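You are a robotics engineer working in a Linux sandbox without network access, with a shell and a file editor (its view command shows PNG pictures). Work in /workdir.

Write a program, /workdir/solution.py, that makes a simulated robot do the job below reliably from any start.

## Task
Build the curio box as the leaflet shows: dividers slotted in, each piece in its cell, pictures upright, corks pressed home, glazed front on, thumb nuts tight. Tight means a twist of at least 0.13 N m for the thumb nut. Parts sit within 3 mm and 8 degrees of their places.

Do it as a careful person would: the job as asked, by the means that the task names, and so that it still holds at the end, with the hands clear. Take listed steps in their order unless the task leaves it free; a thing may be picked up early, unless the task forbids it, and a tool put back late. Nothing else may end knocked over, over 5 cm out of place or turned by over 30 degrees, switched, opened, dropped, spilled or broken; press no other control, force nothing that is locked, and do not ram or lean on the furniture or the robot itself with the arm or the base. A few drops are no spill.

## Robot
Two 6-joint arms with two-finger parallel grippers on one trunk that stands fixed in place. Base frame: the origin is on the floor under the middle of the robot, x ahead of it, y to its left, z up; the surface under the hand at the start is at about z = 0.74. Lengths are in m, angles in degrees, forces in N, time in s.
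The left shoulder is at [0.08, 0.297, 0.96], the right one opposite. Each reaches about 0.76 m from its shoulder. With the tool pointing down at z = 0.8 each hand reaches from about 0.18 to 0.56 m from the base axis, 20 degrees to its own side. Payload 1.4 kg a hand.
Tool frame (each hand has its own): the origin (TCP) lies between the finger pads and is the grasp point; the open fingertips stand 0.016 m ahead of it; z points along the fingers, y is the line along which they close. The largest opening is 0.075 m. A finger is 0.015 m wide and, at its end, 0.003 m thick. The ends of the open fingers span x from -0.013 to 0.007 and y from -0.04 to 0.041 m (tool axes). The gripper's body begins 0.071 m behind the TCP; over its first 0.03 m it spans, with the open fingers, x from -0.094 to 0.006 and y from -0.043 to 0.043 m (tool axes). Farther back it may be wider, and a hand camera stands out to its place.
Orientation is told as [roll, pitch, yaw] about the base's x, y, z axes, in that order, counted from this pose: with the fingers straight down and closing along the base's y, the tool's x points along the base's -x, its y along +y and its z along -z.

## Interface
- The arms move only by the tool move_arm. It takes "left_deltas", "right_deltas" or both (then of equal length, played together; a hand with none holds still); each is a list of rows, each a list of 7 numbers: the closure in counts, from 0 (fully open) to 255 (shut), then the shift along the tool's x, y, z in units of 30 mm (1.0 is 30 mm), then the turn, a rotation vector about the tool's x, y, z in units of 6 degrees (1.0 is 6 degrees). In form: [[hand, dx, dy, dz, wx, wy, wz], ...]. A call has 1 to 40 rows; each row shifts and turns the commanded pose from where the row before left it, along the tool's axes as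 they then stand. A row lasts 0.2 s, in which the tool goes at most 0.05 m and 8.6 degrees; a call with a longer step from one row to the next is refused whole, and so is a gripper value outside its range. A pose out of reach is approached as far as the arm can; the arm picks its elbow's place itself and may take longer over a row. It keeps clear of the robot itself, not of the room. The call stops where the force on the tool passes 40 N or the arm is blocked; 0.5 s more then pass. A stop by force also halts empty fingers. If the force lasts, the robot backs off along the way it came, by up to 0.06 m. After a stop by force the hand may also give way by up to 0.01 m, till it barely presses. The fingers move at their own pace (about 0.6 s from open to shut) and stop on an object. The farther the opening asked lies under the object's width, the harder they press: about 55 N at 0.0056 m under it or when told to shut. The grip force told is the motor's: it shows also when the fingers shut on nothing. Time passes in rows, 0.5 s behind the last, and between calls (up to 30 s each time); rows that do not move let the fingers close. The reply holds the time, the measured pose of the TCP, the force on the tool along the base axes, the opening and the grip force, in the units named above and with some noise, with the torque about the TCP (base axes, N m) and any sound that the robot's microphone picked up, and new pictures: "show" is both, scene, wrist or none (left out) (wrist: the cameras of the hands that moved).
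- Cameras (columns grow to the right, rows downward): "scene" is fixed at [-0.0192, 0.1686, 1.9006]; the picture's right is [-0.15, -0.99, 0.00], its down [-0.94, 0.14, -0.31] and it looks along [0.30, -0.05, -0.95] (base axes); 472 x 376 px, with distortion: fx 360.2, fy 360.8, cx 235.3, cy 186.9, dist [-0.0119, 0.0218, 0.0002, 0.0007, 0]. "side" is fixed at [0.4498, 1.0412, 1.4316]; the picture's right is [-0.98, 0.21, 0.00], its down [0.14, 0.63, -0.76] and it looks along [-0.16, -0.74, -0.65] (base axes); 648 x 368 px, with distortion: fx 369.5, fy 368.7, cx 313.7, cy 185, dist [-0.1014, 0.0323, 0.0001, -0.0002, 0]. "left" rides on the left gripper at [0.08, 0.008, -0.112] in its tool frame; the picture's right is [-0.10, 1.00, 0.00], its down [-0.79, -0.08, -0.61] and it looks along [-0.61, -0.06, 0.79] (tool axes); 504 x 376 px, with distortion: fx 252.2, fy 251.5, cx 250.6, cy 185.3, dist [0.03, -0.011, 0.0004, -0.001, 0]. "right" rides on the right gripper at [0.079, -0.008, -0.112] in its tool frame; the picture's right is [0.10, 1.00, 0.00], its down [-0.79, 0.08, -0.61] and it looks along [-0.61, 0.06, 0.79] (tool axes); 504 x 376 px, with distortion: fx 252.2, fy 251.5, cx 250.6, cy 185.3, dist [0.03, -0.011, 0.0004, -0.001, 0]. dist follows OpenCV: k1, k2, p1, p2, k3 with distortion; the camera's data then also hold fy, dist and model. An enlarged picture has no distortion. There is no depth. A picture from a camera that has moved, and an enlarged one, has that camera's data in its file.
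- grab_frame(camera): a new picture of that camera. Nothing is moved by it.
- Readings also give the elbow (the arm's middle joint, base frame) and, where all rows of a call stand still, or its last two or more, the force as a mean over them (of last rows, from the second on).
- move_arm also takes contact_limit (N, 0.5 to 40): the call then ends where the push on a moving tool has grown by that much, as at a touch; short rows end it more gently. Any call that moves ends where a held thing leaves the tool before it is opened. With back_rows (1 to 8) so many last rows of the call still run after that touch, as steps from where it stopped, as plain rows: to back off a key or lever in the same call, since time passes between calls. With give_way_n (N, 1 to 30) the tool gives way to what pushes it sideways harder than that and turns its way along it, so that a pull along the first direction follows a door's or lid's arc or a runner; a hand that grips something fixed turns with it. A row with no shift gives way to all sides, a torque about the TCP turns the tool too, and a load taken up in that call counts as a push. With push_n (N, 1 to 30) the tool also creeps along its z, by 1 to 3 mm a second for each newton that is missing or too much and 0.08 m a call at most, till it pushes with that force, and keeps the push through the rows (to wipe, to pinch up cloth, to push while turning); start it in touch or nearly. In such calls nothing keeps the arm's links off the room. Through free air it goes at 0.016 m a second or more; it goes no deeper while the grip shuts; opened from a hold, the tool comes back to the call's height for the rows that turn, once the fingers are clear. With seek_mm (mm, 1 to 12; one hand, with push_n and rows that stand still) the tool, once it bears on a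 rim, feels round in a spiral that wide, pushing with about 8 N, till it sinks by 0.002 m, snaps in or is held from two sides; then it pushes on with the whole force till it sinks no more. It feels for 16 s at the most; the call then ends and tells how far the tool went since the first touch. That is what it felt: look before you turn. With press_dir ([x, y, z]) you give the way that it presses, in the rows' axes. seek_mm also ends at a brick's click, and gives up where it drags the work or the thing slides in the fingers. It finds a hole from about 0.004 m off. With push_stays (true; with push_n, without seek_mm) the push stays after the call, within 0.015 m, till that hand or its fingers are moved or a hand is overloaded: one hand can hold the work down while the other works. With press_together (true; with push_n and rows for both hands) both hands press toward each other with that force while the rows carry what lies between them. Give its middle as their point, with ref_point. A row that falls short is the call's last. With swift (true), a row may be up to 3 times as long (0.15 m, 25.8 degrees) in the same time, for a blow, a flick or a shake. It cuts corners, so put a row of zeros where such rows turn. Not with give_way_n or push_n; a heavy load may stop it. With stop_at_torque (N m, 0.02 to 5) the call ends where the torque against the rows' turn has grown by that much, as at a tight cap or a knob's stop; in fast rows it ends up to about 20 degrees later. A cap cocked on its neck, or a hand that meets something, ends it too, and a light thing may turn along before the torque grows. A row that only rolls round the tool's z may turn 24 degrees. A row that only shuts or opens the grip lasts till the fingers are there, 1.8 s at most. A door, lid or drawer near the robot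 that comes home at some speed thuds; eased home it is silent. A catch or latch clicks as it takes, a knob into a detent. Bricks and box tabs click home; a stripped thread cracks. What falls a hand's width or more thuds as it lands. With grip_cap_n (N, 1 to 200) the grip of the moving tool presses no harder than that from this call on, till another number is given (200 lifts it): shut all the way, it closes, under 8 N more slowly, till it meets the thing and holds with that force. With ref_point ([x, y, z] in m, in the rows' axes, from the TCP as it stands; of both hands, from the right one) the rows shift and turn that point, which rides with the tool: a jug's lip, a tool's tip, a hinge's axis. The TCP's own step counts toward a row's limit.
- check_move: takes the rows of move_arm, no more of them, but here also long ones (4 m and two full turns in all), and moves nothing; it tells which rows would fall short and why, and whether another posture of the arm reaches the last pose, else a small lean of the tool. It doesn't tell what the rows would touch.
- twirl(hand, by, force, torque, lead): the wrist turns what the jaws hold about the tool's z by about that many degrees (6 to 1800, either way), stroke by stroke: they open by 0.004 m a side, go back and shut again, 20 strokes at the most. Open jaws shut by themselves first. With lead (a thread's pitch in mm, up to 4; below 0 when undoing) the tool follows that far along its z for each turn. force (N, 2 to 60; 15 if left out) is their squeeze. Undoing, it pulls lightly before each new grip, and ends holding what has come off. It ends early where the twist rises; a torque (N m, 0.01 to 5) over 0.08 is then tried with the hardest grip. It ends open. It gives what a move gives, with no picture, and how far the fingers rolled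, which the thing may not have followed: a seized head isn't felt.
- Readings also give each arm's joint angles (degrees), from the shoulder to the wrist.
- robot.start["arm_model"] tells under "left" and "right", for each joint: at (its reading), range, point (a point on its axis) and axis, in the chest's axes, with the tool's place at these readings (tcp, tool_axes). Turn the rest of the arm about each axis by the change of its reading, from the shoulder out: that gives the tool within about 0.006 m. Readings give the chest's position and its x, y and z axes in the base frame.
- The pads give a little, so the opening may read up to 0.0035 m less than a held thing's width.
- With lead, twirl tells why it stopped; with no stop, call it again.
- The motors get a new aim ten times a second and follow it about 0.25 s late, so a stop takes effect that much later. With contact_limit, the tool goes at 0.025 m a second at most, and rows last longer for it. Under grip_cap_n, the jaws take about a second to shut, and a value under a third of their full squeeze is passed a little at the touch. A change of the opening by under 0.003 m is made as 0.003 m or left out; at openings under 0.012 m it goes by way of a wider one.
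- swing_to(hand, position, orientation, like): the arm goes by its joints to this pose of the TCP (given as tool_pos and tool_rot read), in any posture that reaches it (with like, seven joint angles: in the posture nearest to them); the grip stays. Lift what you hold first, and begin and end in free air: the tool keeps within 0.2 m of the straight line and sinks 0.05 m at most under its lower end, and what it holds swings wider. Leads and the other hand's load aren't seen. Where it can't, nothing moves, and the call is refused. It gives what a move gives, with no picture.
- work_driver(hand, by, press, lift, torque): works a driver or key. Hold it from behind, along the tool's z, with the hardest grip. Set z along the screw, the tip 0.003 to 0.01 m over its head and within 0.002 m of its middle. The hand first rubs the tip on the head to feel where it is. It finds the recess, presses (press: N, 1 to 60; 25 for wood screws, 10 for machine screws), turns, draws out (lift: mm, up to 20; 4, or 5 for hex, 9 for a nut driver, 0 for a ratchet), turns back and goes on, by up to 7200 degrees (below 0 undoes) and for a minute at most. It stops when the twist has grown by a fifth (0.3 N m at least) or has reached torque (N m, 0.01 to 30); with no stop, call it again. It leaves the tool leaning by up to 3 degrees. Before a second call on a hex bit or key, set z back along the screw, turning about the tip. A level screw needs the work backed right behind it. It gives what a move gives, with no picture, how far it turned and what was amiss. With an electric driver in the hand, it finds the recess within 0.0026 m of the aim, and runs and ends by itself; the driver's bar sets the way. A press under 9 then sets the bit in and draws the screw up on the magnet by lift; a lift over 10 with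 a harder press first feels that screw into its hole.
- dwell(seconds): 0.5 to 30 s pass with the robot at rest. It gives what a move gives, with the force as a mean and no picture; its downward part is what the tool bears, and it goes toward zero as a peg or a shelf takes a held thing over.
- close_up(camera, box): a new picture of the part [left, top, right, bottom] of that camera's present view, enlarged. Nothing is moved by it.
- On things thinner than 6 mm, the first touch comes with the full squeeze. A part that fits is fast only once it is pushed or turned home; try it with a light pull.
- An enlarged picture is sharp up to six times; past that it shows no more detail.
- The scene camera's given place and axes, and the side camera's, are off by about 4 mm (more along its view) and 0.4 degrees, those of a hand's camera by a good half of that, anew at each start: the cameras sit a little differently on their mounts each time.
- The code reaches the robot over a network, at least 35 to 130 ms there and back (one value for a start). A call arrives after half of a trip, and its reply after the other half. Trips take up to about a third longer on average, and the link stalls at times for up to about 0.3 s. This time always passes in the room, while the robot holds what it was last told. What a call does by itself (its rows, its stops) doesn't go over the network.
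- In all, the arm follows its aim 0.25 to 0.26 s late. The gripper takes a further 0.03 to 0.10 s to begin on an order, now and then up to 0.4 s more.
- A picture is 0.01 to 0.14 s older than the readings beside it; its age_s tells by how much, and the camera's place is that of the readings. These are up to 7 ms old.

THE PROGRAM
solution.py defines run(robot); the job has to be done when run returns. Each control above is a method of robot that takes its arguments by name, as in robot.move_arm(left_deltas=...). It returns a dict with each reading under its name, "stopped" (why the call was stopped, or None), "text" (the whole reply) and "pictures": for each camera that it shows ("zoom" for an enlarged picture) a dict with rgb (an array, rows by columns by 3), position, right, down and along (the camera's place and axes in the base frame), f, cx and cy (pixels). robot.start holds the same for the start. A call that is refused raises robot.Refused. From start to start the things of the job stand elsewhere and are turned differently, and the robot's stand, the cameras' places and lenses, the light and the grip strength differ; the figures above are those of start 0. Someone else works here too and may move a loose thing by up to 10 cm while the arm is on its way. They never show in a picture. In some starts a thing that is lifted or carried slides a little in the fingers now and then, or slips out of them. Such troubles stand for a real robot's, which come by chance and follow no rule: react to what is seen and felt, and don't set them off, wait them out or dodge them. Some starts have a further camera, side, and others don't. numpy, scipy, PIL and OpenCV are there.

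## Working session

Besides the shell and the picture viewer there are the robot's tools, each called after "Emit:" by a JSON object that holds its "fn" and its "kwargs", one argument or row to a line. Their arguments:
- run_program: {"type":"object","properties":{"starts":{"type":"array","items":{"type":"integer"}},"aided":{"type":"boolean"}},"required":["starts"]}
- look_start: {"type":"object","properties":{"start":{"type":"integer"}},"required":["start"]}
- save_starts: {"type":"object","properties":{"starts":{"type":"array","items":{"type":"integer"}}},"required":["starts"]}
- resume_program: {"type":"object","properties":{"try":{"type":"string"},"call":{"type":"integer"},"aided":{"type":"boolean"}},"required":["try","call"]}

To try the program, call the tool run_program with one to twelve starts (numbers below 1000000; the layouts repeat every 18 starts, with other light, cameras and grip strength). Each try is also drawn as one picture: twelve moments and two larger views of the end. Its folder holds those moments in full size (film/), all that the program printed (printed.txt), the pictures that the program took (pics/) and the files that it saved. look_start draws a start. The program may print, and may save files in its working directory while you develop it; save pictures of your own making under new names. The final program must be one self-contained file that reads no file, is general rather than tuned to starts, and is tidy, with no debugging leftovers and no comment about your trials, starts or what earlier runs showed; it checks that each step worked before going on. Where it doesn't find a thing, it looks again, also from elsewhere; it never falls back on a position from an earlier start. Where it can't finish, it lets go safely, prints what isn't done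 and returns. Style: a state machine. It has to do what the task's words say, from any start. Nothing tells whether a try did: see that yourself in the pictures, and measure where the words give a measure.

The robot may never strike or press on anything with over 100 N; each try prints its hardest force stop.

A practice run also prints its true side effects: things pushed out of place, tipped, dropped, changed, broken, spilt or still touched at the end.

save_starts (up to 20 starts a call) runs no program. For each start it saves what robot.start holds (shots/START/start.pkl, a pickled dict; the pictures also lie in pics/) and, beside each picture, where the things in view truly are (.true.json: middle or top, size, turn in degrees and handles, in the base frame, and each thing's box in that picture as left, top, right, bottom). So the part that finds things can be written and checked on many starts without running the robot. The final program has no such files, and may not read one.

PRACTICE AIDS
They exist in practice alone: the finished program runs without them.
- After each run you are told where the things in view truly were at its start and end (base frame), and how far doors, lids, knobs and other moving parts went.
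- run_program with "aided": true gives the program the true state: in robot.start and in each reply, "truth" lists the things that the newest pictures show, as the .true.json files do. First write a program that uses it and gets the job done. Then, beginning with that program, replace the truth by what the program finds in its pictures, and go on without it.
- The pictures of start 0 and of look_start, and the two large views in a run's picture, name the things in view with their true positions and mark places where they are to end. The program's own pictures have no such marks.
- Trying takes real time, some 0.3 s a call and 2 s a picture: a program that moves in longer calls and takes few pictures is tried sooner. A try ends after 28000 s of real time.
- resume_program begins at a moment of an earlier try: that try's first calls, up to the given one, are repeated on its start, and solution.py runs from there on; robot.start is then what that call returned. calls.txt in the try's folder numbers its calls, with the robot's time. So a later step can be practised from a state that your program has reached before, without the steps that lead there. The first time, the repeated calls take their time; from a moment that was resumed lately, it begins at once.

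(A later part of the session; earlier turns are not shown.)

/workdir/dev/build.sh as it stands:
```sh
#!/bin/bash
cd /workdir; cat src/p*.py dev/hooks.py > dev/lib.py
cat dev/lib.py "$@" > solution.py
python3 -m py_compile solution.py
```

```bash
cd /workdir && cat src/p4*.py; cat dev/hooks.py
```

```text
# ---------------------------------------------------------------------------------------------
# Calibration and arm motion

NO_LOAD = np.zeros((0, 3))


class Calibration:
    """A Kalman filter for what the readings get wrong, and for the place of the case.

    Per arm it holds the joints' offsets and sag, a drift of the TCP that the joints take up, the tilt of the base and
    the camera's seat. The drift about cancels the offsets in the middle of the arm's range.
    """
    PART = {"left": slice(0, 20), "right": slice(20, 40)}
    MIDDLE = np.array([0, 32, 99, 49, 0, 0]) * DEG

    def __init__(self):
        mean = np.r_[np.zeros(6), np.array([0.03, 0.03, 0.4]) * DEG, np.zeros(11)]
        spread = np.r_[np.array([0.8, 0.6, 0.6, 4, 1.8, 3.5, 0.02, 0.05, 0.2]) * DEG, np.full(3, 4 * MM),
                       np.full(2, 0.7 * DEG), np.full(3, 2.2 * MM), np.full(3, 0.2 * DEG)]
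        motion, torques = leverage("left", self.MIDDLE)
        ties = np.eye(20)
        ties[9:12, :9] = -np.c_[motion[:3], motion[:3, 1:4] * torques]
        self.state = np.r_[ties @ mean, ties @ mean, 0, 0, 0]
        self.covariance = block_diag(*[ties * spread**2 @ ties.T] * 2, np.zeros((3, 3)))
        self.pivots = {side: frame(None, forward(side, self.MIDDLE)[0][:3, 3]) for side in SIDES}
        self.mounts = {}

    def own(self, side, state=None):
        return (self.state if state is None else state)[self.PART[side]]

    def base(self, side, state=None):
        return self.pivots[side] @ frame(rot([*self.own(side, state)[12:14], 0])) @ inv(self.pivots[side])

    def error(self, side, q, state=None):
        """What the joints' true angles differ by from these readings."""
        own, (motion, torques) = self.own(side, state), leverage(side, q)
        error = own[:6] + np.linalg.solve(motion.T @ motion + 1e-4 * np.eye(6), own[9:12] @ motion[:3])
        error[1:4] += own[6:9] * torques
        return error

    def tool(self, side, q, state=None):
        return self.base(side, state) @ forward(side, q + self.error(side, q, state))[0]

    def camera(self, side, q, state=None):
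        return self.tool(side, q, state) @ self.mounts[side] @ twist(self.own(side, state)[14:])

    def case(self, state=None):
        return on_table(*(self.state if state is None else state)[40:])

    def angles(self, side, pose):
        """The joint readings at which the tool truly has this pose, or comes as near to it as it can.

        The elbow's error grows as the inverse of its bend, so each round solves for the bend directly.
        """
        true = inverse(side, inv(self.base(side)) @ pose)
        true[2] = max(true[2], STRAIGHT)
        q = true + FOLDING * max(50 * DEG - true[2], 0)
        for _ in range(4):
            error = self.error(side, q)
            product = error[2] * (q[2] - STRAIGHT)
            bend = max(true[2] - STRAIGHT, 4 * DEG, 2 * np.sqrt(max(product, 0)))
            q = true - error
            q += FOLDING * (STRAIGHT + (bend + np.sqrt(abs(bend**2 - 4 * product))) / 2 - q[2])
        return q

    def expect_case(self, pose):
        """Starts anew from the scene camera's word on where the case is."""
        self.state[40:] = *pose[:2, 3], yaw_of(pose)
        self.covariance = block_diag(self.covariance[:40, :40], np.diag([6 * MM, 6 * MM, 0.5 * DEG]) ** 2)

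    def update(self, side, q, fit, body, noise):
        """Takes in the fit of a body whose pose `body(state)` gives. Tells whether it was credible enough for that."""
        camera, axes, expected = self.camera(side, q), fit.axes, inv(body(self.state))

        def apparent(state):
            return untwist(inv(axes) @ camera @ inv(self.camera(side, q, state)) @ body(state) @ expected @ axes)

        seen = untwist(inv(axes) @ fit.pose @ expected @ axes)
        noise = np.linalg.inv(fit.information * 0.3 + 1e-3 * np.eye(6)) + np.diag(noise) ** 2
        used = np.r_[np.arange(40)[self.PART[side]], 40:43]
        state, H = self.state.copy(), np.zeros((6, 43))
        for _ in range(2):
            here = apparent(state)
            H[:, used] = np.array([apparent(state + 1e-5 * step) - here for step in np.eye(43)[used]]).T / 1e-5
            spread = H @ self.covariance @ H.T + noise
            gain = self.covariance @ H.T @ np.linalg.inv(spread)
            miss = seen - here + H @ (state - self.state)
            state = self.state + gain @ miss
        note("    surprise", np.sqrt(miss @ np.linalg.solve(spread, miss) / 6))  #D
        if miss @ np.linalg.solve(spread, miss) > 6 * 4**2:
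            return False
        self.state, self.covariance = state, self.covariance - gain @ spread @ gain.T
        return True


class Arm:
    """One arm, moved and read in true poses. `load` holds points of what it carries, in the tool frame."""
    PLAY = np.array([0.8, 0.6, 0.6, 0.5, 0.8, 0.8]) * DEG
    KEEP_OFF = np.array([2, 2, 5, 1.5, 2, 2]) * DEG
    STIFFNESS = np.array([80.0, 80, 80, 40, 10, 10])

    def __init__(self, robot, side, calibration):
        self.robot, self.side, self.calibration = robot, side, calibration
        self.closure, self.load, self.heard, self.in_step = 0.0, NO_LOAD, 0, True
        self.take(robot.start)
        self.command = self.reading
        calibration.mounts[side] = inv(self.reading) @ Picture(robot.start["pictures"][side]).pose

    def take(self, reply):
        roll, pitch, yaw = np.array(reply[self.side + "_tool_rot"]) * DEG
        self.reading = frame(rot_z(yaw) @ rot_y(pitch) @ rot_x(roll) @ DOWN, reply[self.side + "_tool_pos"])
        self.q = inverse(self.side, self.reading)
        self.width = reply[self.side + "_width"]
        self.force = np.array(reply[self.side + "_ft_force"])
        self.torque = np.array(reply[self.side + "_wrist_torque"])
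        self.reply = reply

    @property
    def pose(self):
        return self.calibration.tool(self.side, self.q)

    @property
    def camera(self):
        return self.calibration.camera(self.side, self.q)

    @property
    def aim(self):
        """The true pose that the command stands for."""
        return self.calibration.tool(self.side, inverse(self.side, self.command))

    def angles(self, pose):
        return self.calibration.angles(self.side, pose)

    def true(self, q):
        return q + self.calibration.error(self.side, q)

    def slack(self, q):
        """How far the nearest joint is from its limit, as read or in truth. The elbow counts less, as it nears its end fast."""
        both = np.array([q, self.true(q)])
        room = np.minimum(both.min(0) - JOINT_LOW, JOINT_HIGH - both.max(0))
        room[2] = (min(room[2], q[2] - np.ptp(both[:, 2]) - JOINT_LOW[2]) - 6 * DEG) * 0.5
        return room.min()

    def paced(self, start, goal):
        """The poses, one a row, on the way between two joint readings. A nearly straight elbow moves slowly,
        and so does the arm where the readings' error changes fast."""
        shares = np.linspace(0, 1, 2 + int(np.abs(goal - start).max() / (4 * DEG)))
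        path = start + (goal - start) * shares[:, None]
        ways = np.array([untwist(inv(a) @ b) for a, b in itertools.pairwise(forward(self.side, q)[0] for q in path)])
        elbow = np.abs(np.diff(path[:, 2])) / (np.interp(path[1:, 2] / DEG, (45, 85), (2.5, 6)) * DEG)
        drift = np.abs(np.diff([self.true(q) - q for q in path], axis=0)).max(1) / DEG
        rows = np.r_[0, np.cumsum(np.max([norm(ways[:, :3]) / 0.045, norm(ways[:, 3:]) / (7.8 * DEG), elbow, drift], axis=0) + 1e-6)]
        return [forward(self.side, start + (goal - start) * share)[0]
                for share in np.interp(np.linspace(0, rows[-1], int(rows[-1]) + 2)[1:], rows, shares)]

    def swing(self, *waypoints, pause=0, **options):
        """Goes by the joints through these joint readings, each kept inside the limits."""
        steps = []
        for q in waypoints:
            for pose in self.paced(inverse(self.side, self.command), np.clip(q, JOINT_LOW + self.KEEP_OFF, JOINT_HIGH - self.KEEP_OFF)):
                steps.append(untwist(inv(self.command) @ pose))
                self.command = pose
        rows = [[float(v) for v in (self.closure, *step[:3] / 0.03, *step[3:] / (6 * DEG))]
                for step in steps + [np.zeros(6)] * pause]
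        for first in range(0, len(rows), 40):
            self.take(self.robot.move_arm(**{self.side + "_deltas": rows[first:first + 40]}, **options))
            self.heard += self.reply["text"].count("heard: snap")
            if self.reply["stopped"] or "out of reach" in self.reply["text"]:
                self.command, self.in_step = self.reading, False
                raise Trouble(f"the {self.side} arm stopped: {self.reply['stopped'] or 'it fell short'}")

    def send(self, poses, **options):
        self.swing(*map(self.angles, poses), **options)

    def get_in_step(self):
        """After a stop or hard work the robot's commanded pose is only roughly known; an absolute move sets it anew."""
        roll, pitch, yaw = Rotation.from_matrix(self.command[:3, :3] @ DOWN).as_euler("xyz", degrees=True)
        self.in_step = False
        with contextlib.suppress(self.robot.Refused):
            self.take(self.robot.swing_to(hand=self.side, position=self.command[:3, 3].tolist(), orientation=[roll, pitch, yaw],
                                          like=list(self.reply[self.side + "_joint angles"])))
            self.in_step = True
        note("  in step", self.in_step, inv(self.command) @ self.reading)  #D

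    def line(self, *targets, step=40 * MM, turn=7 * DEG, **options):
        """Goes straight through these true poses."""
        poses, last = [], self.aim
        for target in targets:
            way = untwist(inv(last) @ target)
            count = int(max(norm(way[:3]) / step, norm(way[3:]) / turn)) + 1
            poses += [blend(last, target, (k + 1) / count) for k in range(count)]
            last = target
        self.send(poses, **options)

    def nudge(self, target, gain=1.0, **options):
        """Moves the command by what the tool lacks of this true pose."""
        way = untwist(inv(self.pose) @ target) * gain
        count = int(max(norm(way[:3]) / 0.01, norm(way[3:]) / (4 * DEG))) + 1
        lead = inverse(self.side, self.command) - self.q
        self.swing(*(self.angles(self.pose @ twist(way * (k + 1) / count)) + lead for k in range(count)), **options)

    def settle(self, target, across=0.8 * MM, height=1.5 * MM, tries=5):
        for _ in range(tries):
            if gap_xy(self.pose, target) < across and abs(self.pose[2, 3] - target[2, 3]) < height:
                break
            self.nudge(target, 0.8)

    def come_down(self, target, bias):
        """Backs off and comes down to the pose, with the joints' play taken up the same way each time."""
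        high, middle, low = (self.angles(raised(target, height)) + bias for height in (0.01, 0.004, 0))
        way = np.sign(low - high)
        way[[0, 4, 5]] = 1
        back = high - way * self.PLAY
        self.swing(self.angles(raised(self.aim, 0.008)), back, back, high, high, middle, low)

    def sink(self, depth, rows=3):
        self.send([raised(self.aim, -depth * (k + 1) / rows) for k in range(rows)])

    def wiggle(self, radius, turns=2):
        """Circles about the command, wider where the arm is softer."""
        ring = [[radius * np.cos(a), (radius + 1.5 * MM) * np.sin(a), 0] for a in np.arange(6 * turns) * np.pi / 3]
        self.send([shifted(self.aim, rot_z(self.q[0]) @ offset) for offset in ring] + [self.aim])

    def leaning(self, q, point, force):
        """The joint command that makes a point of the tool, held up at these joint readings, bear with this force."""
        lever = forward(self.side, self.true(q))[0][:3, :3] @ point
        return q + np.r_[force, np.cross(lever, force)] @ leverage(self.side, self.true(q))[0] / self.STIFFNESS

    def jaws(self, width, **options):
        self.closure = float(np.clip(255 * (1 - width / 0.075), 0, 255))
        self.swing(pause=1, **options)

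    def hand(self, tool=None, margin=1.5):
        """The hand as a body that hides things."""
        return self.pose if tool is None else tool, finger_models(round(self.width / MM), UNKNOWN, margin) + [PALM]

    def picture(self):
        picture = Picture(self.robot.grab_frame(camera=self.side)["pictures"][self.side])
        picture.pose = self.camera
        return picture


def enlarged(robot, camera, whole, low, high):
    """A part of a camera's view, with its pose carried over from the whole picture."""
    picture = Picture(robot.close_up(camera=camera, box=[int(round(v)) for v in (*low, *high)])["pictures"]["zoom"])
    picture.pose = whole.pose @ inv(whole.told) @ picture.told
    return picture


def close_up(robot, camera, whole, points):
    """An enlarged picture that holds these points."""
    pixels = np.clip(whole.pixels(points), 0, whole.size)
    half = whole.size / 2 * np.clip((np.ptp(pixels, axis=0) / whole.size).max(), 1 / 6, 1)
    middle = np.clip((pixels.min(0) + pixels.max(0)) / 2, half, whole.size - half)
    return enlarged(robot, camera, whole, middle - half, middle + half)


# ---- development hooks (never in the final program)
import os, re, pickle, time, traceback, json, resource
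np.set_printoptions(precision=1, suppress=True, linewidth=400)
DEV = dict(log=None, n=0, t=0.0, kept=0, truth={}, job=None, state='')
def _fmt(a):
    if isinstance(a, np.ndarray) and a.shape == (4, 4):
        v = untwist(a); return '[' + ' '.join(f'{x:.1f}' for x in v[:3] / MM) + ' | ' + ' '.join(f'{x:.1f}' for x in v[3:] / DEG) + ']'
    if isinstance(a, np.ndarray):
        return '[' + ' '.join(f'{x:.1f}' for x in a.ravel()) + ']'
    if isinstance(a, (float, np.floating)): return f'{a:.2f}'
    if isinstance(a, (tuple, list)): return '(' + ' '.join(map(_fmt, a)) + ')'
    if isinstance(a, dict): return '{' + ', '.join(f'{k}: {_fmt(v)}' for k, v in a.items()) + '}'
    return str(a)
def note(*a):
    if DEV['log'] is None: DEV['log'] = open('log.txt', 'w', 1)
    print(' '.join(map(_fmt, a)), file=DEV['log'])
def keep(tag, picture, fit=None, scenery=None, when=True):
    if not (when or CONFIG.get('all')) or DEV['kept'] > CONFIG.get('max', 250): return
    os.makedirs('k', exist_ok=True); DEV['kept'] += 1; name = f"k/{DEV['n']:04d}_{tag}"
    im = np.ascontiguousarray(picture.rgb).copy()
    if fit is not None:
        for view in fit.views:
            if view.picture is picture:
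                for u, w in zip(picture.pixels(apply(fit.pose, view.points)), getattr(view, 'weight', np.zeros(len(view.points)))):
                    cv2.circle(im, (int(round(u[0] * 8)), int(round(u[1] * 8))), 7, (255, 0, 0) if w > .3 else (0, 0, 255), -1, cv2.LINE_AA, 3)
    cv2.imwrite(name + '.jpg', im[..., ::-1], [cv2.IMWRITE_JPEG_QUALITY, 88])
    job = DEV['job']; d = dict(rgb=cv2.imencode('.png', picture.rgb)[1], pose=picture.pose, told=picture.told, focal=picture.focal, centre=picture.centre,
             job=snapshot(job), fit=fit and dict(pose=fit.pose, start=fit.start, axes=fit.axes, score=fit.score), scenery=[b[0] for b in scenery or ()], truth=DEV['truth'])
    pickle.dump(d, open(name + '.pkl', 'wb'))
    if when: note('    kept', name)
def true_of(name, near):
    kind = name.split()[-1]; first = name.split()[0]; out = []
    for key, things in DEV['truth'].items():
        if kind in key and (first in key or kind == 'front'): out += things
    case = DEV['truth'].get('black curio case')
    if not out or not case or near is None: return None
    t = min(out, key=lambda t: norm(np.array(t['centre'][:2]) - near[:2, 3])); job = DEV['job']
    yaw = case[0]['yaw'] * DEG; yaw += np.pi * round(wrap(yaw_of(job.bench.case) - yaw) / np.pi)
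    C = on_table(*case[0]['centre'][:2], yaw)
    return apply(inv(C), t['centre']) / MM, 'tilt', t.get('tilt'), 'yaw', wrap(t['yaw'] * DEG - yaw) / DEG, t.get('foot_top_z'), 'case', inv(job.bench.case) @ C
def true_at(name, near, robot):
    robot.grab_frame(camera=DEV['job'].route.arm.side); kind = name.split()[-1]; first = name.split()[0]
    out = [t for key, things in DEV['truth'].items() if kind in key and first in key for t in things]
    if not out: return None
    t = min(out, key=lambda t: norm(np.array(t['centre'][:2]) - near[:2, 3])); return np.array(t['centre']) / MM, t.get('tilt'), t['yaw']
def true_rack(robot):
    robot.grab_frame(camera=DEV['job'].route.arm.side)
    return [(np.array(t['centre']) / MM - [0, 0, 740], t.get('tilt')) for key, things in DEV['truth'].items() if 'divider' in key or 'rack' in key for t in things if t['centre'][1] < -.05]
class Logged:
    def __init__(s, r):
        s.r = r; s.start = r.start; s.Refused = r.Refused; s.see(r.start)
        if r.start['time'] > 0: s.start = {**pickle.load(open('/workdir/shots/0/start.pkl', 'rb')), 'time': r.start['time']}
    def see(s, reply):
        DEV['t'] = reply.get('time', DEV['t']); T = {}
        for t in reply.get('truth') or []: T.setdefault(t['name'], []).append(t)
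        DEV['truth'] = {**DEV['truth'], **T}
        for line in (reply.get('text') or '').split('\n') if 'time' in reply and DEV['n'] else ():
            if line and not line.startswith(('left_', 'right_', 'chest', 'time:', 'picture', 'truth', 'Picture', 'stops so far')) and 'allow a turn' not in line: note('    TEXT', DEV['n'], line[:260])
    def __getattr__(s, k):
        f = getattr(s.r, k)
        def g(**kw):
            DEV['n'] += 1; reply = f(**kw); s.see(reply)
            for side in SIDES:
                if side + '_deltas' in kw and k == 'move_arm':
                    if 'calls' not in DEV: DEV['calls'] = open('moves.txt', 'w', 1)
                    arm = DEV['job'] and DEV['job'].arms[side == 'right']; rows = kw[side + '_deltas']; p = np.array(reply[side + '_tool_pos'])
                    print(DEV['n'], side[0], len(rows), f"c{rows[-1][0]:.0f}", kw.get('grip_cap_n', ''), 'p', _fmt(p / MM - [0, 0, 740]), 'lag', arm and _fmt((arm.command[:3, 3] - p) / MM + 1e-9), 'q', _fmt(np.array(reply[side + '_joint angles'])),
                          'F', _fmt(np.array(reply[side + '_ft_force'])), f"w {reply[side + '_width'] / MM:.1f} {reply[side + '_finger_force']}", file=DEV['calls'])
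            return reply
        return g
def snapshot(job):
    b = job.bench; r = job.route
    return dict(n=DEV['n'], cal=dict(job.calibration.__dict__), bench={k: v for k, v in b.__dict__.items() if k not in ('robot', 'parts')},
                parts=[{k: v for k, v in p.__dict__.items() if k in PART_KEYS} for p in b.parts],
                arms=[{k: v for k, v in a.__dict__.items() if k not in ('robot', 'calibration', 'reply')} for a in job.arms],
                job={k: v for k, v in job.__dict__.items() if isinstance(v, (bool, int, float, np.ndarray, type(None))) and k != 'route'},
                part=b.parts.index(job.part), route=r and {**r._asdict(), 'arm': job.arms.index(r.arm)}, state=DEV['state'])
PART_KEYS = ('pose', 'placed', 'done', 'tries', 'goal')
def restore(job, d):
    job.calibration.__dict__.update(d['cal']); job.bench.__dict__.update(d['bench']); job.__dict__.update(d['job'])
    for p, v in zip(job.bench.parts, d['parts']): p.__dict__.update(v)
    for a, v in zip(job.arms, d['arms']): a.__dict__.update(v)
    job.part = job.bench.parts[d['part']]; job.route = d['route'] and Route(**{**d['route'], 'arm': job.arms[d['route']['arm']]})
try: CONFIG = json.load(open('/workdir/dev/config.json'))
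except Exception: CONFIG = {}
def start_number():
    m = re.search(r'start(\d+)', os.getcwd()); return m.group(1) if m else ''
def resumed(job, state):
    DEV['job'] = job
    if CONFIG.get('exec'): exec(open(CONFIG['exec']).read(), globals())
    if job.robot.start['time'] > 0:
        d = pickle.load(open(CONFIG['resume'], 'rb')); restore(job, d); DEV['n'] = d['n']; state = getattr(job, d['state'])
        for p in job.bench.parts: p.tries = 0
    return state
def entered(job, state):
    DEV['state'] = state.__name__; only = CONFIG.get('only', {}).get(start_number()) or CONFIG.get('only', {}).get('all')
    if only and state == job.choose:
        for p in job.bench.parts:
            if not any(w in p.name for w in only): p.done = True
    note(f"== {state.__name__} {job.part.name} call {DEV['n']} t {DEV['t']:.0f} cpu {time.process_time():.0f} mem {resource.getrusage(resource.RUSAGE_SELF).ru_maxrss // 1024}")
    os.makedirs('ck', exist_ok=True); pickle.dump(snapshot(job), open(f"ck/{DEV['n']:04d}_{state.__name__}.pkl", 'wb'))
    if DEV['t'] > CONFIG.get('until', 1e9) and state != job.finish: raise SystemExit
def crashed(job):
    note('CRASH', traceback.format_exc()); print('CRASH', traceback.format_exc()[-300:]); DEV['crashes'] = DEV.get('crashes', 0) + 1
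    return job.recover if DEV['crashes'] < 2 else None
```

```bash
cd /workdir && cat src/p5*.py; cat dev/t111.py dev/t112.py dev/replay.py
```

```text
# ---------------------------------------------------------------------------------------------
# Free space

class Terrain:
    """A height map of what stands on the table, widened by several margins. Well beyond the mat, all counts as taken."""
    MARGINS = (1, 2, 4, 7, 12)
    ORIGIN, SHAPE = np.array([0.0, -0.8]), (1000, 1700)

    def __init__(self, bodies, leaflet=on_table(0.8, 0), mat=np.array([[0.9, -0.8], [0.9, 0.9]])):
        heights = np.zeros(self.SHAPE, np.uint8)
        footprints = [apply(pose, solid.corners()) for pose, solids in bodies for solid in solids]
        footprints += [apply(leaflet, block_hull((x, 200), (-215, 215), (0, (x + 4) * 1.73)).corners())
                       for x in range(0, 150, 4)]
        for corners in sorted(footprints, key=lambda corners: corners[:, 2].max()):
            outline = cv2.convexHull(np.round((corners[:, :2] - self.ORIGIN)[:, ::-1] / MM * 8).astype(np.int32))
            cv2.fillConvexPoly(heights, outline, min((corners[:, 2].max() - TABLE_Z) / MM, 255), shift=3)
        heights[:165, 360:1240] = 123
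        for shoulder in SHOULDER.values():
            cv2.circle(heights, np.round((shoulder[:2] - self.ORIGIN)[::-1] / MM).astype(int).tolist(), 64, 254, -1)
        right, left = (mat[:, 1].min() - 0.12 - self.ORIGIN[1]) / MM, (mat[:, 1].max() + 0.12 - self.ORIGIN[1]) / MM
        heights[240:, :max(int(right), 0)] = heights[240:, int(left):] = 210
        heights[int(max(mat[:, 0].max(), leaflet[0, 3] + 0.19) / MM) + 10:] = 255
        self.maps = [cv2.dilate(heights, cv2.getStructuringElement(cv2.MORPH_ELLIPSE, (2 * m + 1, 2 * m + 1)))
                     for m in self.MARGINS]

    def clearance(self, points, least=0):
        """The widest margin, in mm, by which all points stay beside what is higher than they are."""
        i, j = np.clip(np.round((points[:, :2] - self.ORIGIN) / MM), 0, np.subtract(self.SHAPE, 1)).astype(int).T
        height = np.minimum((points[:, 2] - TABLE_Z) / MM, 255)
        for margin, heights in list(zip(self.MARGINS, self.maps))[::-1]:
            if margin >= least and (height > heights[i, j]).all():
                return margin
        return 0

    def shows(self, eye, point):
        """Whether the line of sight passes over everything."""
        return self.clearance(np.linspace(point, eye, 40)) > 0


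@functools.lru_cache(maxsize=None)
def hand_points(width_mm):
    """Points on the hand in the tool frame; those far from the fingertips stand out by a margin."""
    fingers = np.vstack([hull.edges()[0] for hull in finger_models(width_mm)])
    fingers[:, 0] *= np.where((fingers[:, 0] < 0) & (fingers[:, 2] < 0), 1.18, 1)
    points = [fingers[fingers[:, 2] > -30 * MM], fingers[::6]]
    points += [part for hull in (PALM, WRIST, CAMERA) for part in (hull.edges()[0], hull.corners())]
    return np.vstack(points)


def arm_points(arm, q):
    """Points under the forearm and the wrist."""
    places = forward(arm.side, arm.true(q))[1]
    spine = np.vstack([np.linspace(places[2], places[3], 6), places[4]])
    return (spine[:, None] + 0.035 * np.array([[1, 0, -1], [-1, 0, -1], [0, 1, -1], [0, -1, -1]])).reshape(-1, 3)


def body_points(arm, q, droop=0.0):
    """Points on the hand, its load and the arm at these joint readings. The load hangs from the grip with this slope."""
    tool = arm.calibration.tool(arm.side, q)
    load = apply(tool, arm.load)
    load[:, 2] -= droop * norm(load[:, :2] - tool[:2, 3])
    return np.vstack([apply(tool, hand_points(int(arm.width / MM))[::3]), load, arm_points(arm, q)])


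def arm_body(arm):
    """The whole arm as a body that hides things."""
    places = forward(arm.side, arm.true(arm.q))[1]
    cube = block_hull(*[(-45, 45)] * 3).corners()
    links = [Hull(np.vstack([a + cube, b + cube]) / MM) for a, b in zip(places[1:], places[2:])]
    return np.eye(4), links + [Posed(arm.pose, solid) for solid in arm.hand()[1] + [WRIST, CAMERA]]


def plan_swing(arm, goal, terrain, other, droop=0.5):
    """Joint waypoints from where the arm is to `goal`, drawn back as far as it takes to pass freely.
    Where there is room, they allow for a load that tips in the fingers."""
    others = cKDTree(body_points(other, other.q))

    def apart(points):
        return others.query(points[::4], distance_upper_bound=0.1)[0].min()

    def free(a, b):
        count = int(np.abs(b - a).max() / (3 * DEG)) + 2
        for k in range(1, count):
            q = a + (b - a) * k / count
            away = min(np.abs(q - arm.q).max(), np.abs(q - goal).max())
            room, world = 15 * MM * min(1.0, away / (12 * DEG)), body_points(arm, q, droop * min(1.0, away / (20 * DEG)))
            if apart(world) < berth:
                return False
            if not terrain.clearance(world - UP * room, least=7 if room > 14 * MM else 1):
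                return False
        return True

    def retreats(q):
        """Places to draw back to from these joint readings: straight up, or by the shoulder."""
        up = [arm.angles(raised(arm.calibration.tool(arm.side, q), height)) for height in (0.04, 0.08, 0.13)]
        back = [np.clip(q + angle * DEG * np.array([0, -1, 0.45, 0.4, 0, 0]), JOINT_LOW + 0.17, JOINT_HIGH - 0.17)
                for angle in (12, 24, 40, 60, 80)]
        return [q] + [via for via in up + back if arm.slack(via) > 2 * DEG and free(q, via)]

    berth = min(0.07, *(0.85 * apart(body_points(arm, q)) for q in (arm.q, goal)))
    if free(arm.q, goal):
        return [goal]
    routes = [[arm.q, a, b, goal] for a, b in itertools.product(retreats(arm.q), retreats(goal))]
    for _, a, b, _ in sorted(routes, key=lambda route: np.abs(np.diff(route, axis=0)).max(1).sum()):
        if free(a, b):
            return [via for via in (a, b) if via is not arm.q and via is not goal] + [goal]
    return plan_swing(arm, goal, terrain, other, droop - 0.25) if droop and len(arm.load) else None


def looking_at(arm, point, axes, distance, row=-0.25):
    """The tool pose with these axes that shows the point over the fingertips."""
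    mount = arm.calibration.mounts[arm.side]
    return frame(axes, point - axes @ apply(mount, np.array([0, row, 1]) * distance))


def bearing(side, point):
    return np.arctan2(point[1] - SHOULDER[side][1], point[0] - SHOULDER[side][0])


def viewpoints(arms, points, terrain):
    """Arms and tool poses whose camera shows these points, the best first."""
    middle, options = points.mean(0), []
    for arm, yaw, lean, distance in itertools.product(arms, (0, -25, 25, -50, 50), (25, 10, 40, 55), (0.2, 0.27, 0.36)):
        pose = looking_at(arm, middle, pointing(bearing(arm.side, middle) + yaw * DEG, lean * DEG), distance)
        q = arm.angles(pose)
        if arm.slack(q) > 4 * DEG and terrain.clearance(body_points(arm, q) - UP * 0.025, 12):
            eye = (pose @ arm.calibration.mounts[arm.side])[:3, 3]
            seen = np.mean([terrain.shows(eye, point) for point in points])
            options.append((seen - distance + 0.5 * unit(eye - middle)[2] - 0.1 * abs(q[0]), arm, pose))
    return [option[1:] for option in sorted(options, key=lambda option: -option[0])]
from replay import *
import lib
os.makedirs('/tmp/views',exist_ok=True)
for d in sorted(glob.glob('/workdir/runs/05[0149]_start*'))[int(sys.argv[1])::2]:
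    run=os.path.basename(d)
    try:
        first=min(int(os.path.basename(f).split('_')[0]) for f in glob.glob(d+'/pics/*.png') if not os.path.basename(f).startswith('000'))
        job=surveyed(run,first); DEV['log']=open('/dev/null','w'); b=job.bench; got=[]
        b.assign=lambda view,parts: got.append(view)
        b.survey(job.arms)
        # places where small parts were first verified by a hand camera
        cks=sorted(glob.glob(d+'/ck/*.pkl')); last=pickle.load(open(cks[-1],'rb')); cal=[c for c in cks if 'calibrate' in c]
        fix=last['bench']['fix']@inv(b.fix)
        places=[(inv(fix)@p,n) for p,n in last['bench']['checked'] if n]
        v=got[0]
        for p in v.pictures: p.smooth=p.smooth.astype(np.float16)
        pickle.dump(dict(view=v,places=places,mat=b.mat),open(f'/tmp/views/{run}.pkl','wb')); print(run,len(places),flush=True)
    except Exception as e: print(run,repr(e))
from tools import *
def getview(run):
    d=pickle.load(open(f'/tmp/views/{run}.pkl','rb')); v=d['view']
    for p in v.pictures: p.smooth=p.smooth.astype(np.float32)
    return v,d
if __name__=='__main__':
    parts=[p for p in kit() if p.small]; models={p.name:p.solids for p in parts}; items=[]
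    for run,pts in (('059_start2016',[(.189,.007)]),('059_start2021',[(.56,.40),(.56,.45)])):
        v,d=getview(run)
        foreign=(~v.bare&v.seen).astype(np.uint8); foreign=cv2.morphologyEx(foreign,cv2.MORPH_CLOSE,np.ones((3,3)))
        depth=cv2.GaussianBlur(cv2.distanceTransform(foreign,cv2.DIST_L2,5),(0,0),2)*v.CELL
        im=np.clip(128+v.tints*200,0,255).astype(np.uint8)*v.seen[...,None]
        im[foreign==0]//=2
        for i,j in np.argwhere((depth>3.5*MM)&(depth==cv2.dilate(depth,np.ones((15,15))))):
            cv2.circle(im,(int(j),int(i)),2,(255,0,0),-1); here=on_table(*v.points[i,j,:2])
            if min(norm(np.array(p)-here[:2,3]) for p in pts)<.07:
                print(run,here[:2,3]/MM,round(depth[i,j]/MM,1),{n:round(v.match(here,s,.012)[0],2) for n,s in models.items() if 'block' not in n},v.tints[i-4,j]*100,v.tints[i+3,j]*100)
        items.append(im)
    print(tint(np.array(BRASS,float))*100,BRASS,MAT)
    cv2.imwrite('/workdir/v/a.png',np.vstack(items)[...,::-1])
from tools import *
from PIL import Image
def picdata(f):
    d=json.load(open(f[:-4]+'.json')); d['rgb']=np.array(Image.open(f).convert('RGB')); return d
class Replay:
    def __init__(s,run,first=1):
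        s.start=pickle.load(open('/workdir/shots/0/start.pkl','rb')); s.files=[f for f in sorted(glob.glob(f'/workdir/runs/{run}/pics/*.png'),key=lambda f:int(os.path.basename(f).split('_')[0])) if int(os.path.basename(f).split('_')[0])>=first]
    def grab_frame(s,camera):
        f=s.files.pop(0); assert camera in f,f; return {'pictures':{camera:picdata(f)}}
    def close_up(s,camera,box):
        f=s.files.pop(0); assert 'zoom' in f,f; return {'pictures':{'zoom':picdata(f)}}
def surveyed(run,first=1):
    job=Job(Replay(run,first)); DEV['job']=job; DEV['log']=sys.stdout
    job.bench.camera=os.path.basename(job.robot.files[0])[:-4].split('_')[1]
    for a in job.arms: a.q=inverse(a.side,frame(pointing(np.sign(SHOULDER[a.side][1])*80*DEG,0),(.1,np.sign(SHOULDER[a.side][1])*.55,1)))
    return job
```

```bash
cd /workdir && cat src/p2*.py
```

```text
# ---------------------------------------------------------------------------------------------
# Solids, pictures and the fitting of models to edges

UNKNOWN = (np.nan,) * 3


class Box:
    """An upright box with the colours of its top and its sides; `step` spaces its edge points."""

    def __init__(self, low, high, top, side, step=6 * MM):
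        self.low, self.high = np.minimum(low, high) * MM, np.maximum(low, high) * MM
        self.top, self.side, self.step = top, side, step
        self.outline = None

    def hit(self, origin, rays):
        a, b = (self.low - origin) / rays, (self.high - origin) / rays
        near = np.minimum(a, b)
        depth = near.max(1)
        return np.where((depth < np.maximum(a, b).min(1)) & (depth > 0), depth, np.inf), near.argmax(1) == 2

    def edges(self, eye):
        if self.outline is None:
            points, ways = [np.zeros((0, 3))], [np.zeros((0, 3))]
            for k in range(3):
                i, j = (k + 1) % 3, (k + 2) % 3
                count = int(round((self.high[k] - self.low[k]) / self.step))
                for a, b in itertools.product((self.low, self.high), repeat=2) if count > 1 else ():
                    line = np.empty((count, 3))
                    line[:, k] = self.low[k] + (self.high[k] - self.low[k]) * (np.arange(count) + 0.5) / count
                    line[:, i], line[:, j] = a[i], b[j]
                    points.append(line)
                    ways.append(np.tile(np.eye(3)[k], (count, 1)))
            self.outline = np.vstack(points), np.vstack(ways)
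        return self.outline

    def corners(self):
        return np.array(list(itertools.product(*zip(self.low, self.high))))


class Round:
    """An upright cylinder, tube (with `bore`) or cone (with `foot`, its lower radius)."""

    def __init__(self, x, y, radius, z0, z1, top, side, bore=0.0, foot=None, count=24):
        self.centre = np.array([x, y]) * MM
        self.radius, self.z0, self.z1, self.bore = radius * MM, z0 * MM, z1 * MM, bore * MM
        self.foot = self.radius if foot is None else foot * MM
        self.top, self.side, self.count = top, side, count

    def hit(self, origin, rays):
        e = origin[:2] - self.centre
        a, b, c = (rays[:, :2] ** 2).sum(1), rays[:, :2] @ e, e @ e
        depth, on_top = np.full(len(rays), np.inf), np.zeros(len(rays), bool)
        for z, radius in ((self.z1, self.radius), (self.z0, self.foot)):
            t = (z - origin[2]) / rays[:, 2]
            square = a * t * t + 2 * b * t + c
            depth = np.where((t > 0) & (square < radius**2) & (square >= self.bore**2), np.minimum(t, depth), depth)
        cap = depth
        taper = (self.radius - self.foot) / (self.z1 - self.z0)
        walls = [(self.foot + taper * (origin[2] - self.z0), taper * rays[:, 2], -1)]
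        for r, grow, sign in walls + [(self.bore, 0.0, 1)] * bool(self.bore):
            A, B = a - grow**2, b - r * grow
            root = B * B - A * (c - r * r)
            t = (sign * np.sqrt(np.abs(root)) - B) / A
            z = origin[2] + t * rays[:, 2]
            depth = np.where((root > 0) & (t > 0) & (z > self.z0) & (z < self.z1), np.minimum(t, depth), depth)
        return depth, depth == cap

    def edges(self, eye):
        angle = np.arange(self.count) * 2 * np.pi / max(self.count, 1)
        out = np.c_[np.cos(angle), np.sin(angle), 0 * angle]
        rims = [(self.radius, self.z1)] + [(self.bore, self.z1)] * bool(self.bore)
        if self.z1 - self.z0 > 0.8 * MM:
            rims += [(self.foot, self.z0)] + [(self.bore, self.z0)] * bool(self.bore)
        points = [out * r + [*self.centre, z] for r, z in rims]
        ways = [np.cross(UP, out)] * len(rims)
        if self.z1 - self.z0 > 7 * MM and self.count:
            e = eye[:2] - self.centre
            spread = np.arccos(min(1.0, self.radius / norm(e)))
            share = (np.arange(8)[:, None] + 0.5) / 8
            for a in np.arctan2(e[1], e[0]) + np.array([spread, -spread]):
                low, high = (np.array([*(self.centre + r * np.array([np.cos(a), np.sin(a)])), z])
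                             for r, z in ((self.foot, self.z0), (self.radius, self.z1)))
                points.append(low + share * (high - low))
                ways.append(np.tile(unit(high - low), (8, 1)))
        return np.vstack(points), np.vstack(ways)

    def corners(self):
        return np.array([[*(self.centre + r * np.array([np.cos(a), np.sin(a)])), z]
                         for r, z in ((self.foot, self.z0), (self.radius, self.z1))
                         for a in np.arange(16) * np.pi / 8])


class Hull:
    """A convex body with eight corners, in the order of a box's."""

    def __init__(self, corners, colour=UNKNOWN, step=3 * MM):
        self.points = np.array(corners, float) * MM
        planes = np.unique(ConvexHull(self.points).equations.round(6), axis=0)
        self.normals, self.offsets = planes[:, :3], planes[:, 3]
        self.top = self.side = colour
        self.step = step

    def hit(self, origin, rays):
        toward = rays @ self.normals.T
        t = -(self.normals @ origin + self.offsets) / np.where(toward == 0, 1e-12, toward)
        enter, leave = np.where(toward < 0, t, 0).max(1), np.where(toward < 0, np.inf, t).min(1)
        return np.where((enter < leave) & (enter > 0), enter, np.inf), np.zeros(len(rays), bool)

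    def edges(self, eye=None):
        points, ways = [], []
        for a, b in (self.points[[i, i | bit]] for i in range(8) for bit in (1, 2, 4) if not i & bit):
            count = int(norm(b - a) / self.step) + 1
            points.append(a + (b - a) * (np.arange(count)[:, None] + 0.5) / count)
            ways.append(np.tile(unit(b - a), (count, 1)))
        return np.vstack(points), np.vstack(ways)

    def corners(self):
        return self.points


class Posed:
    """A solid that is moved to another pose."""

    def __init__(self, pose, solid):
        self.pose, self.solid, self.top, self.side = pose, solid, solid.top, solid.side

    def hit(self, origin, rays):
        return self.solid.hit(apply(inv(self.pose), origin), rays @ self.pose[:3, :3])

    def edges(self, eye):
        points, ways = self.solid.edges(apply(inv(self.pose), eye))
        return apply(self.pose, points), ways @ self.pose[:3, :3].T

    def corners(self):
        return apply(self.pose, self.solid.corners())


class Picture:
    """An undistorted picture with its camera's pose."""

    def __init__(self, data):
        self.rgb = data["rgb"]
        self.focal = np.array([data["f"], data.get("fy", data["f"])], float)
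        self.centre = np.array([data["cx"], data["cy"]], float) - 0.5
        u, _, v = np.linalg.svd(np.array([data["right"], data["down"], data["along"]], float).T)
        self.pose = self.told = frame(u @ v, data["position"])
        self.size = np.array(self.rgb.shape[1::-1])
        if data.get("dist") is not None:
            K = np.array([[self.focal[0], 0, self.centre[0]], [0, self.focal[1], self.centre[1]], [0, 0, 1]])
            self.rgb = cv2.undistort(self.rgb, K, np.array(data["dist"], float))
        self.smooth, self.grains = cv2.GaussianBlur(self.rgb.astype(np.float32), (0, 0), 0.7), {}

    def grain(self, blur):
        """The direction of the edges, as a field of doubled angles that is longer where they are clear."""
        if blur not in self.grains:
            dx, dy = (cv2.Sobel(self.smooth, -1, *order, scale=1 / 8) for order in ((1, 0), (0, 1)))
            xx, xy, yy = ((a * b).sum(-1) for a, b in ((dx, dx), (dx, dy), (dy, dy)))
            field = np.dstack([xx - yy, 2 * xy]) / (xx + yy + 40)[..., None]
            self.grains[blur] = cv2.GaussianBlur(field, (0, 0), blur * 0.4)
        return self.grains[blur]

    def local(self, points):
        return (points - self.pose[:3, 3]) @ self.pose[:3, :3]

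    def pixels(self, points):
        X = self.local(points)
        return X[..., :2] / np.maximum(X[..., 2:], 1e-3) * self.focal + self.centre

    def rays(self, pixels):
        flat = (pixels - self.centre) / self.focal
        return np.concatenate([flat, np.ones_like(flat[..., :1])], -1) @ self.pose[:3, :3].T

    def inside(self, pixels, border=4):
        return ((pixels > border) & (pixels < self.size - 1 - border)).all(-1)

    def sample(self, pixels, image=None):
        pixels = pixels.astype(np.float32)
        return cv2.remap(self.smooth if image is None else image, pixels[..., 0], pixels[..., 1],
                         cv2.INTER_LINEAR, borderMode=cv2.BORDER_REPLICATE)


def cast(bodies, origin, rays):
    """Colour, depth and body number that each ray meets first. A body is (pose, solids)."""
    depth, colour = np.full(len(rays), np.inf), np.full((len(rays), 3), np.nan)
    which = np.full(len(rays), -1)
    with np.errstate(divide="ignore", invalid="ignore"):
        for number, (pose, solids) in enumerate(bodies):
            start, ways = apply(inv(pose), origin), rays @ pose[:3, :3]
            for solid in solids:
                t, on_top = solid.hit(start, ways)
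                nearer = t < depth
                if nearer.any():
                    depth[nearer], which[nearer] = t[nearer], number
                    colour[nearer] = np.where(on_top[nearer, None], solid.top, solid.side)
    return colour, depth, which


class Edges:
    """The edge points of a model that a picture should show, each with the change of colour across it.

    A `blind` view takes any change of colour, for close views of parts whose shading is not known.
    """

    def __init__(self, picture, pose, solids, scenery, blind=False):
        eye = picture.pose[:3, 3]
        outlines = [solid.edges(apply(inv(pose), eye)) for solid in solids]
        points, ways = (np.vstack(part) for part in zip(*outlines))
        world = apply(pose, points)
        pixels, depth = picture.pixels(world), picture.local(world)[:, 2]
        along = unit(picture.pixels(world + 1e-4 * ways @ pose[:3, :3].T) - pixels)
        index = np.flatnonzero((depth > 0.02) & picture.inside(pixels))
        normals, pixels = np.c_[-along[index, 1], along[index, 0]], pixels[index]
        probes = np.vstack([pixels + k * normals for k in (1.5, -1.5, 0.1, -0.1)])
        colour, seen, which = cast([(pose, solids)] + scenery, eye, picture.rays(probes))
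        if blind:
            colour[(which != 0) & (seen > np.tile(depth[index], 4))] = -100
        colour, seen = colour.reshape(4, -1, 3), seen.reshape(4, -1)
        change = colour[0] - colour[1]
        keep = ((norm(change) > 45) & (seen[2:].min(0) > depth[index] - 1.5 * MM)
                & (norm(colour[:2] - colour[2:]).sum(0) < 1))
        self.picture, self.index, self.points, self.normals = picture, index[keep], points[index[keep]], normals[keep]
        self.blind, self.change = blind, unit(change[keep])
        self.contrast = np.full(keep.sum(), 40.0) if blind else norm(change[keep])

    def strength(self, gradient, pick=slice(None)):
        """How strongly colour gradients (..., point, 3) run the expected way."""
        if self.blind:
            return norm(gradient)
        return np.maximum((gradient * self.change[pick]).sum(-1), 0) ** 3 / ((gradient**2).sum(-1) + 1e-3)

    def best_shift(self, pose, reach):
        """The shift in pixels, up to `reach`, that lays most points on fitting edges, and its score."""
        step = max(2.0, reach / 18)
        pick = slice(None, None, 1 + len(self.points) // 250)
        grid = np.array(list(itertools.product(np.arange(-reach, reach + 0.1, step), repeat=2)))
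        grid = grid[norm(grid) <= reach]
        pixels, normals = self.picture.pixels(apply(pose, self.points[pick]))[None] + grid[:, None], self.normals[pick]
        if self.blind:
            doubled = np.c_[normals[:, 0] ** 2 - normals[:, 1] ** 2, 2 * normals.prod(1)]
            score = (self.picture.sample(pixels, self.picture.grain(step)) * doubled).sum(-1).mean(1)
        else:
            image = cv2.GaussianBlur(self.picture.smooth, (0, 0), step * 0.6)
            gradient = self.picture.sample(pixels + normals / 2, image) - self.picture.sample(pixels - normals / 2, image)
            score = np.tanh(self.strength(gradient, pick) * step**0.5 / (self.contrast[pick] * 0.12)).mean(1)
        score = score * (1 - 0.1 * (norm(grid) / reach) ** 2)
        return score.max(), grid[score.argmax()]

    def measure(self, pose, reach):
        """Finds each point's edge within `reach` pixels along its normal."""
        pixels = self.picture.pixels(apply(pose, self.points))
        offsets = np.arange(-reach - 1, reach + 1.01, 0.5)
        line = pixels[None] + offsets[:, None, None] * self.normals
        aside, spread = self.normals[:, ::-1] * [1, -1], (-3, -1.5, 0, 1.5, 3) if self.blind else (-1, 0, 1)
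        profile = sum(self.picture.sample(line + k * aside) for k in spread) / len(spread)
        power, offsets = self.strength(profile[2:] - profile[:-2]), offsets[1:-1]
        peaks = power[1:-1] * (power[1:-1] >= power[:-2]) * (power[1:-1] > power[2:])
        liking = np.minimum(peaks, 0.3 * self.contrast) * np.exp(-0.5 * (offsets[1:-1, None] / reach) ** 2)
        j, i = liking.argmax(0), np.arange(len(pixels))
        a, b, c = power[j, i], power[j + 1, i], power[j + 2, i]
        fine = np.clip(0.25 * (a - c) / np.minimum(a - 2 * b + c, -1e-6), -0.5, 0.5)
        self.found = pixels + (offsets[j + 1] + fine)[:, None] * self.normals
        self.weight = np.clip(peaks[j, i] / (0.15 * self.contrast), 0, 1) * (peaks[j, i] > (2.5 if self.blind else 4))

    def linearise(self, pose, axes):
        """Distances to the found edges, and their change with a twist in the frame `axes`."""
        picture, world = self.picture, apply(pose, self.points)
        X, scaled = picture.local(world), self.normals * picture.focal
        slope = np.c_[scaled, -(scaled * X[:, :2]).sum(1) / X[:, 2]] / X[:, 2:]
        slope = slope @ picture.pose[:3, :3].T @ axes[:3, :3]
        miss = ((self.found - picture.pixels(world)) * self.normals).sum(1)
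        return miss, np.c_[slope, np.cross(apply(inv(axes), world), slope)]


class Fit:
    """Fits a model's pose to pictures. `sigma` tells how far it may shift and turn in the frame `axes`.

    With `reach`, the first picture is searched that many pixels around the pose and its `variants`.
    """

    def __init__(self, pictures, pose, solids, scenery, sigma, axes=None, reach=0, rounds=(6, 4, 3, 2, 2),
                 blind=False, variants=()):
        self.pose, self.score, self.count, self.information = pose, 0.0, 0, np.zeros((6, 6))
        self.views, self.start = [], pose
        self.axes = axes = pose if axes is None else axes
        prior = np.diag(np.asarray(sigma, float) ** -2)
        moved = np.zeros(6)
        if reach:
            moved = self.first_guess(Edges(pictures[0], pose, solids, scenery, blind), prior, reach, variants)
        for number, width in enumerate(rounds):
            self.pose = self.posed(moved)
            if number in (0, 2):
                views = (Edges(picture, self.pose, solids, scenery, blind) for picture in pictures)
                self.views = [view for view in views if len(view.points)]
                if sum(len(view.points) for view in self.views) < 10:
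                    return
            for view in self.views:
                view.measure(self.pose, width)
            sure = np.concatenate([view.weight for view in self.views])
            for step in range(4):
                miss, slope = (np.concatenate(part) for part in
                               zip(*(view.linearise(self.pose, axes @ twist(moved)) for view in self.views)))
                weight = sure / (1 + (miss / (0.3 * width / (1 + 0.5 * step) + 0.2)) ** 2) ** 2
                self.information = slope.T @ (slope * weight[:, None])
                change = np.linalg.solve(self.information + prior, slope.T @ (weight * miss) - prior @ moved)
                moved = untwist(twist(moved) @ twist(change))
                self.pose = self.posed(moved)
        self.count = len(miss)
        self.score = np.mean((sure > 0.3) & (np.abs(miss) < 1.2))

    def posed(self, moved):
        return self.axes @ twist(moved) @ inv(self.axes) @ self.start

    def first_guess(self, view, prior, reach, variants):
        if len(view.points) < 10:
            return np.zeros(6)
        (_, shift), pose = max(((view.best_shift(pose, reach), pose) for pose in (self.start, *variants)),
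                               key=lambda option: option[0][0])
        view.found = view.picture.pixels(apply(pose, view.points)) + shift
        moved = untwist(inv(self.axes) @ pose @ inv(self.start) @ self.axes)
        for _ in range(3):
            miss, slope = view.linearise(self.posed(moved), self.axes @ twist(moved))
            change = np.linalg.solve(slope.T @ slope + prior, slope.T @ miss - prior @ moved)
            moved = untwist(twist(moved) @ twist(change))
        return moved
```

```bash
cd /workdir && bash dev/build.sh && python3 dev/names.py | grep -v "unused local"; cat dev/t113.py; cat dev/tools.py | head -30; ls /tmp/views | wc -l; cd dev && (time (python3 t111.py 0 > /tmp/a0.txt 2>&1 & python3 t111.py 1 > /tmp/a1.txt 2>&1; wait)); cat /tmp/a0.txt /tmp/a1.txt | tr '\n' ' '
```

```text
unused globals ['run']
attrs? ['RUSAGE_SELF', '_asdict', '_replace', 'as_euler', 'as_rotvec', 'equations', 'format_exc', 'from_matrix', 'getrusage', 'grab_frame', 'group', 'lru_cache', 'move_arm', 'process_time', 'query', 'read', 'ru_maxrss', 'suppress', 'swing_to', 'vertices']
unused methods []
from t112 import *
for f in sorted(glob.glob('/tmp/views/*.pkl')):
    run=os.path.basename(f)[:-4]; v,d=getview(run)
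    top=np.zeros(v.seen.shape,np.float32); 
    whole=v.pictures[0].sample(v.pictures[0].pixels(v.points)); raw=whole.copy()
    for t in v.pictures[1:]:
        px=t.pixels(v.points); ins=t.inside(px,1); raw[ins]=t.sample(px)[ins]
    sat=(np.sort(raw,-1)[...,1]>245)&v.seen; sat1=(raw.max(-1)>245)&v.seen
    out=[]; done=[]
    for p,n in d['places']:
        if any(gap_xy(p,q)<.01 for q in done): continue
        done.append(p); s=v.share(sat,p[:3,3]+UP*.015); s1=v.share(sat1,p[:3,3]+UP*.015)
        if s1>.1: out.append((n,round(s,2),round(s1,2)))
    print(run,'mat',np.median(raw[v.bare],axis=0),np.percentile(raw[v.bare].max(-1),99.5).round(),sat.sum(),out)
    if '2021' in run:
        for pt in ((.5385,.3975),(.55,.345)):
            i,j=v.cell(np.array(pt)); print(raw[i-4:i+5:2,j], whole[i-4:i+5:4,j])
import sys; sys.path.insert(0,'/workdir/dev')
from lib import *; import pickle,json,glob,time
from sheet import sheet
np.set_printoptions(precision=1,suppress=True,linewidth=200)
def mk(d):
    p=Picture.__new__(Picture); p.__dict__.update(d); p.grains={}; p.size=np.array(p.rgb.shape[1::-1]); p.smooth=cv2.GaussianBlur(p.rgb.astype(np.float32),(0,0),.7); return p
def load(f): return {k:mk(v) for k,v in pickle.load(open(f,'rb')).items()}
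def overlay(p,pose,solids,scen,k=1,im=None,col=(255,0,0),blind=False):
    im=cv2.resize(p.rgb,None,fx=k,fy=k,interpolation=cv2.INTER_CUBIC) if im is None else im
    e=Edges(p,pose,solids,scen,blind)
    for u in (p.pixels(apply(pose,e.points))+.5)*k-.5: cv2.circle(im,(int(round(u[0]*8)),int(round(u[1]*8))),11,col,-1,cv2.LINE_AA,3)
    return im
def mmdeg(T):
    v=untwist(T); return np.r_[v[:3]/MM,v[3:]/DEG]
from scipy.optimize import least_squares
def bundle(fn,G,free,groups,widths=(8,5,3,2,2),gs=2.0,blind=False):
    """groups: [pictures,pose,scenery,sigma(6)] ; poses are updated in place"""
    G=dict(G); G0=dict(G); n=len(free); P0=[g[1] for g in groups]
    for w in widths:
        S=fn(G); SS=[fn({**G,k:G[k]+1e-5}) for k in free]; R=[];J=[];W=[]
        for i,g in enumerate(groups):
            for p in g[0]:
                e=Edges(p,g[1],S,g[2],blind)
                if not len(e.points): continue
                e.measure(g[1],w); r,sl=e.linearise(g[1],g[1]); j=np.zeros((len(r),n+6*len(groups))); j[:,n+6*i:n+6*i+6]=sl*g[3]; eye=apply(inv(g[1]),p.pose[:3,3])
                for a,s in enumerate(SS):
                    q=np.vstack([o.edges(eye)[0] for o in s]); j[:,a]=((q[e.index]-e.points)*sl[:,:3]).sum(1)/1e-5
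                R.append(r);J.append(j);W.append(e.weight)
        r,J,W=np.concatenate(R),np.vstack(J),np.concatenate(W); pr=np.r_[np.full(n,gs**-2),np.ones(6*len(groups))]
        x0=np.r_[[G[k]-G0[k] for k in free],np.concatenate([untwist(inv(a)@g[1])/g[3] for a,g in zip(P0,groups)])]; x=0*x0
36
050_start47 KeyError('checked') 050_start57 KeyError('checked') 050_start59 KeyError('checked') 050_start61 KeyError('checked') 050_start66 KeyError('checked') 050_start68 KeyError('checked') 051_start47 18 051_start57 18 051_start67 18 051_start73 12 051_start80 18 051_start88 21 054_start1998 18 054_start2000 18 054_start2002 0 054_start2004 31 054_start2007 0 054_start2014 21 059_start2016 7 059_start2018 18 059_start2020 21 059_start2022 18 059_start2024 18 059_start2026 17 050_start54 KeyError('checked') 050_start58 KeyError('checked') 050_start60 KeyError('checked') 050_start64 KeyError('checked') 050_start67 KeyError('checked') 050_start69 KeyError('checked') 051_start54 19 051_start58 18 051_start69 18 051_start74 18 051_start81 0 051_start89 8 054_start1999 17 054_start2001 19 054_start2003 20 054_start2005 26 054_start2010 18 054_start2015 20 059_start2017 17 059_start2019 18 059_start2021 18 059_start2023 18 059_start2025 17 059_start2027 18 
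real	1m22.860s
user	2m35.353s
sys	0m2.922s
```

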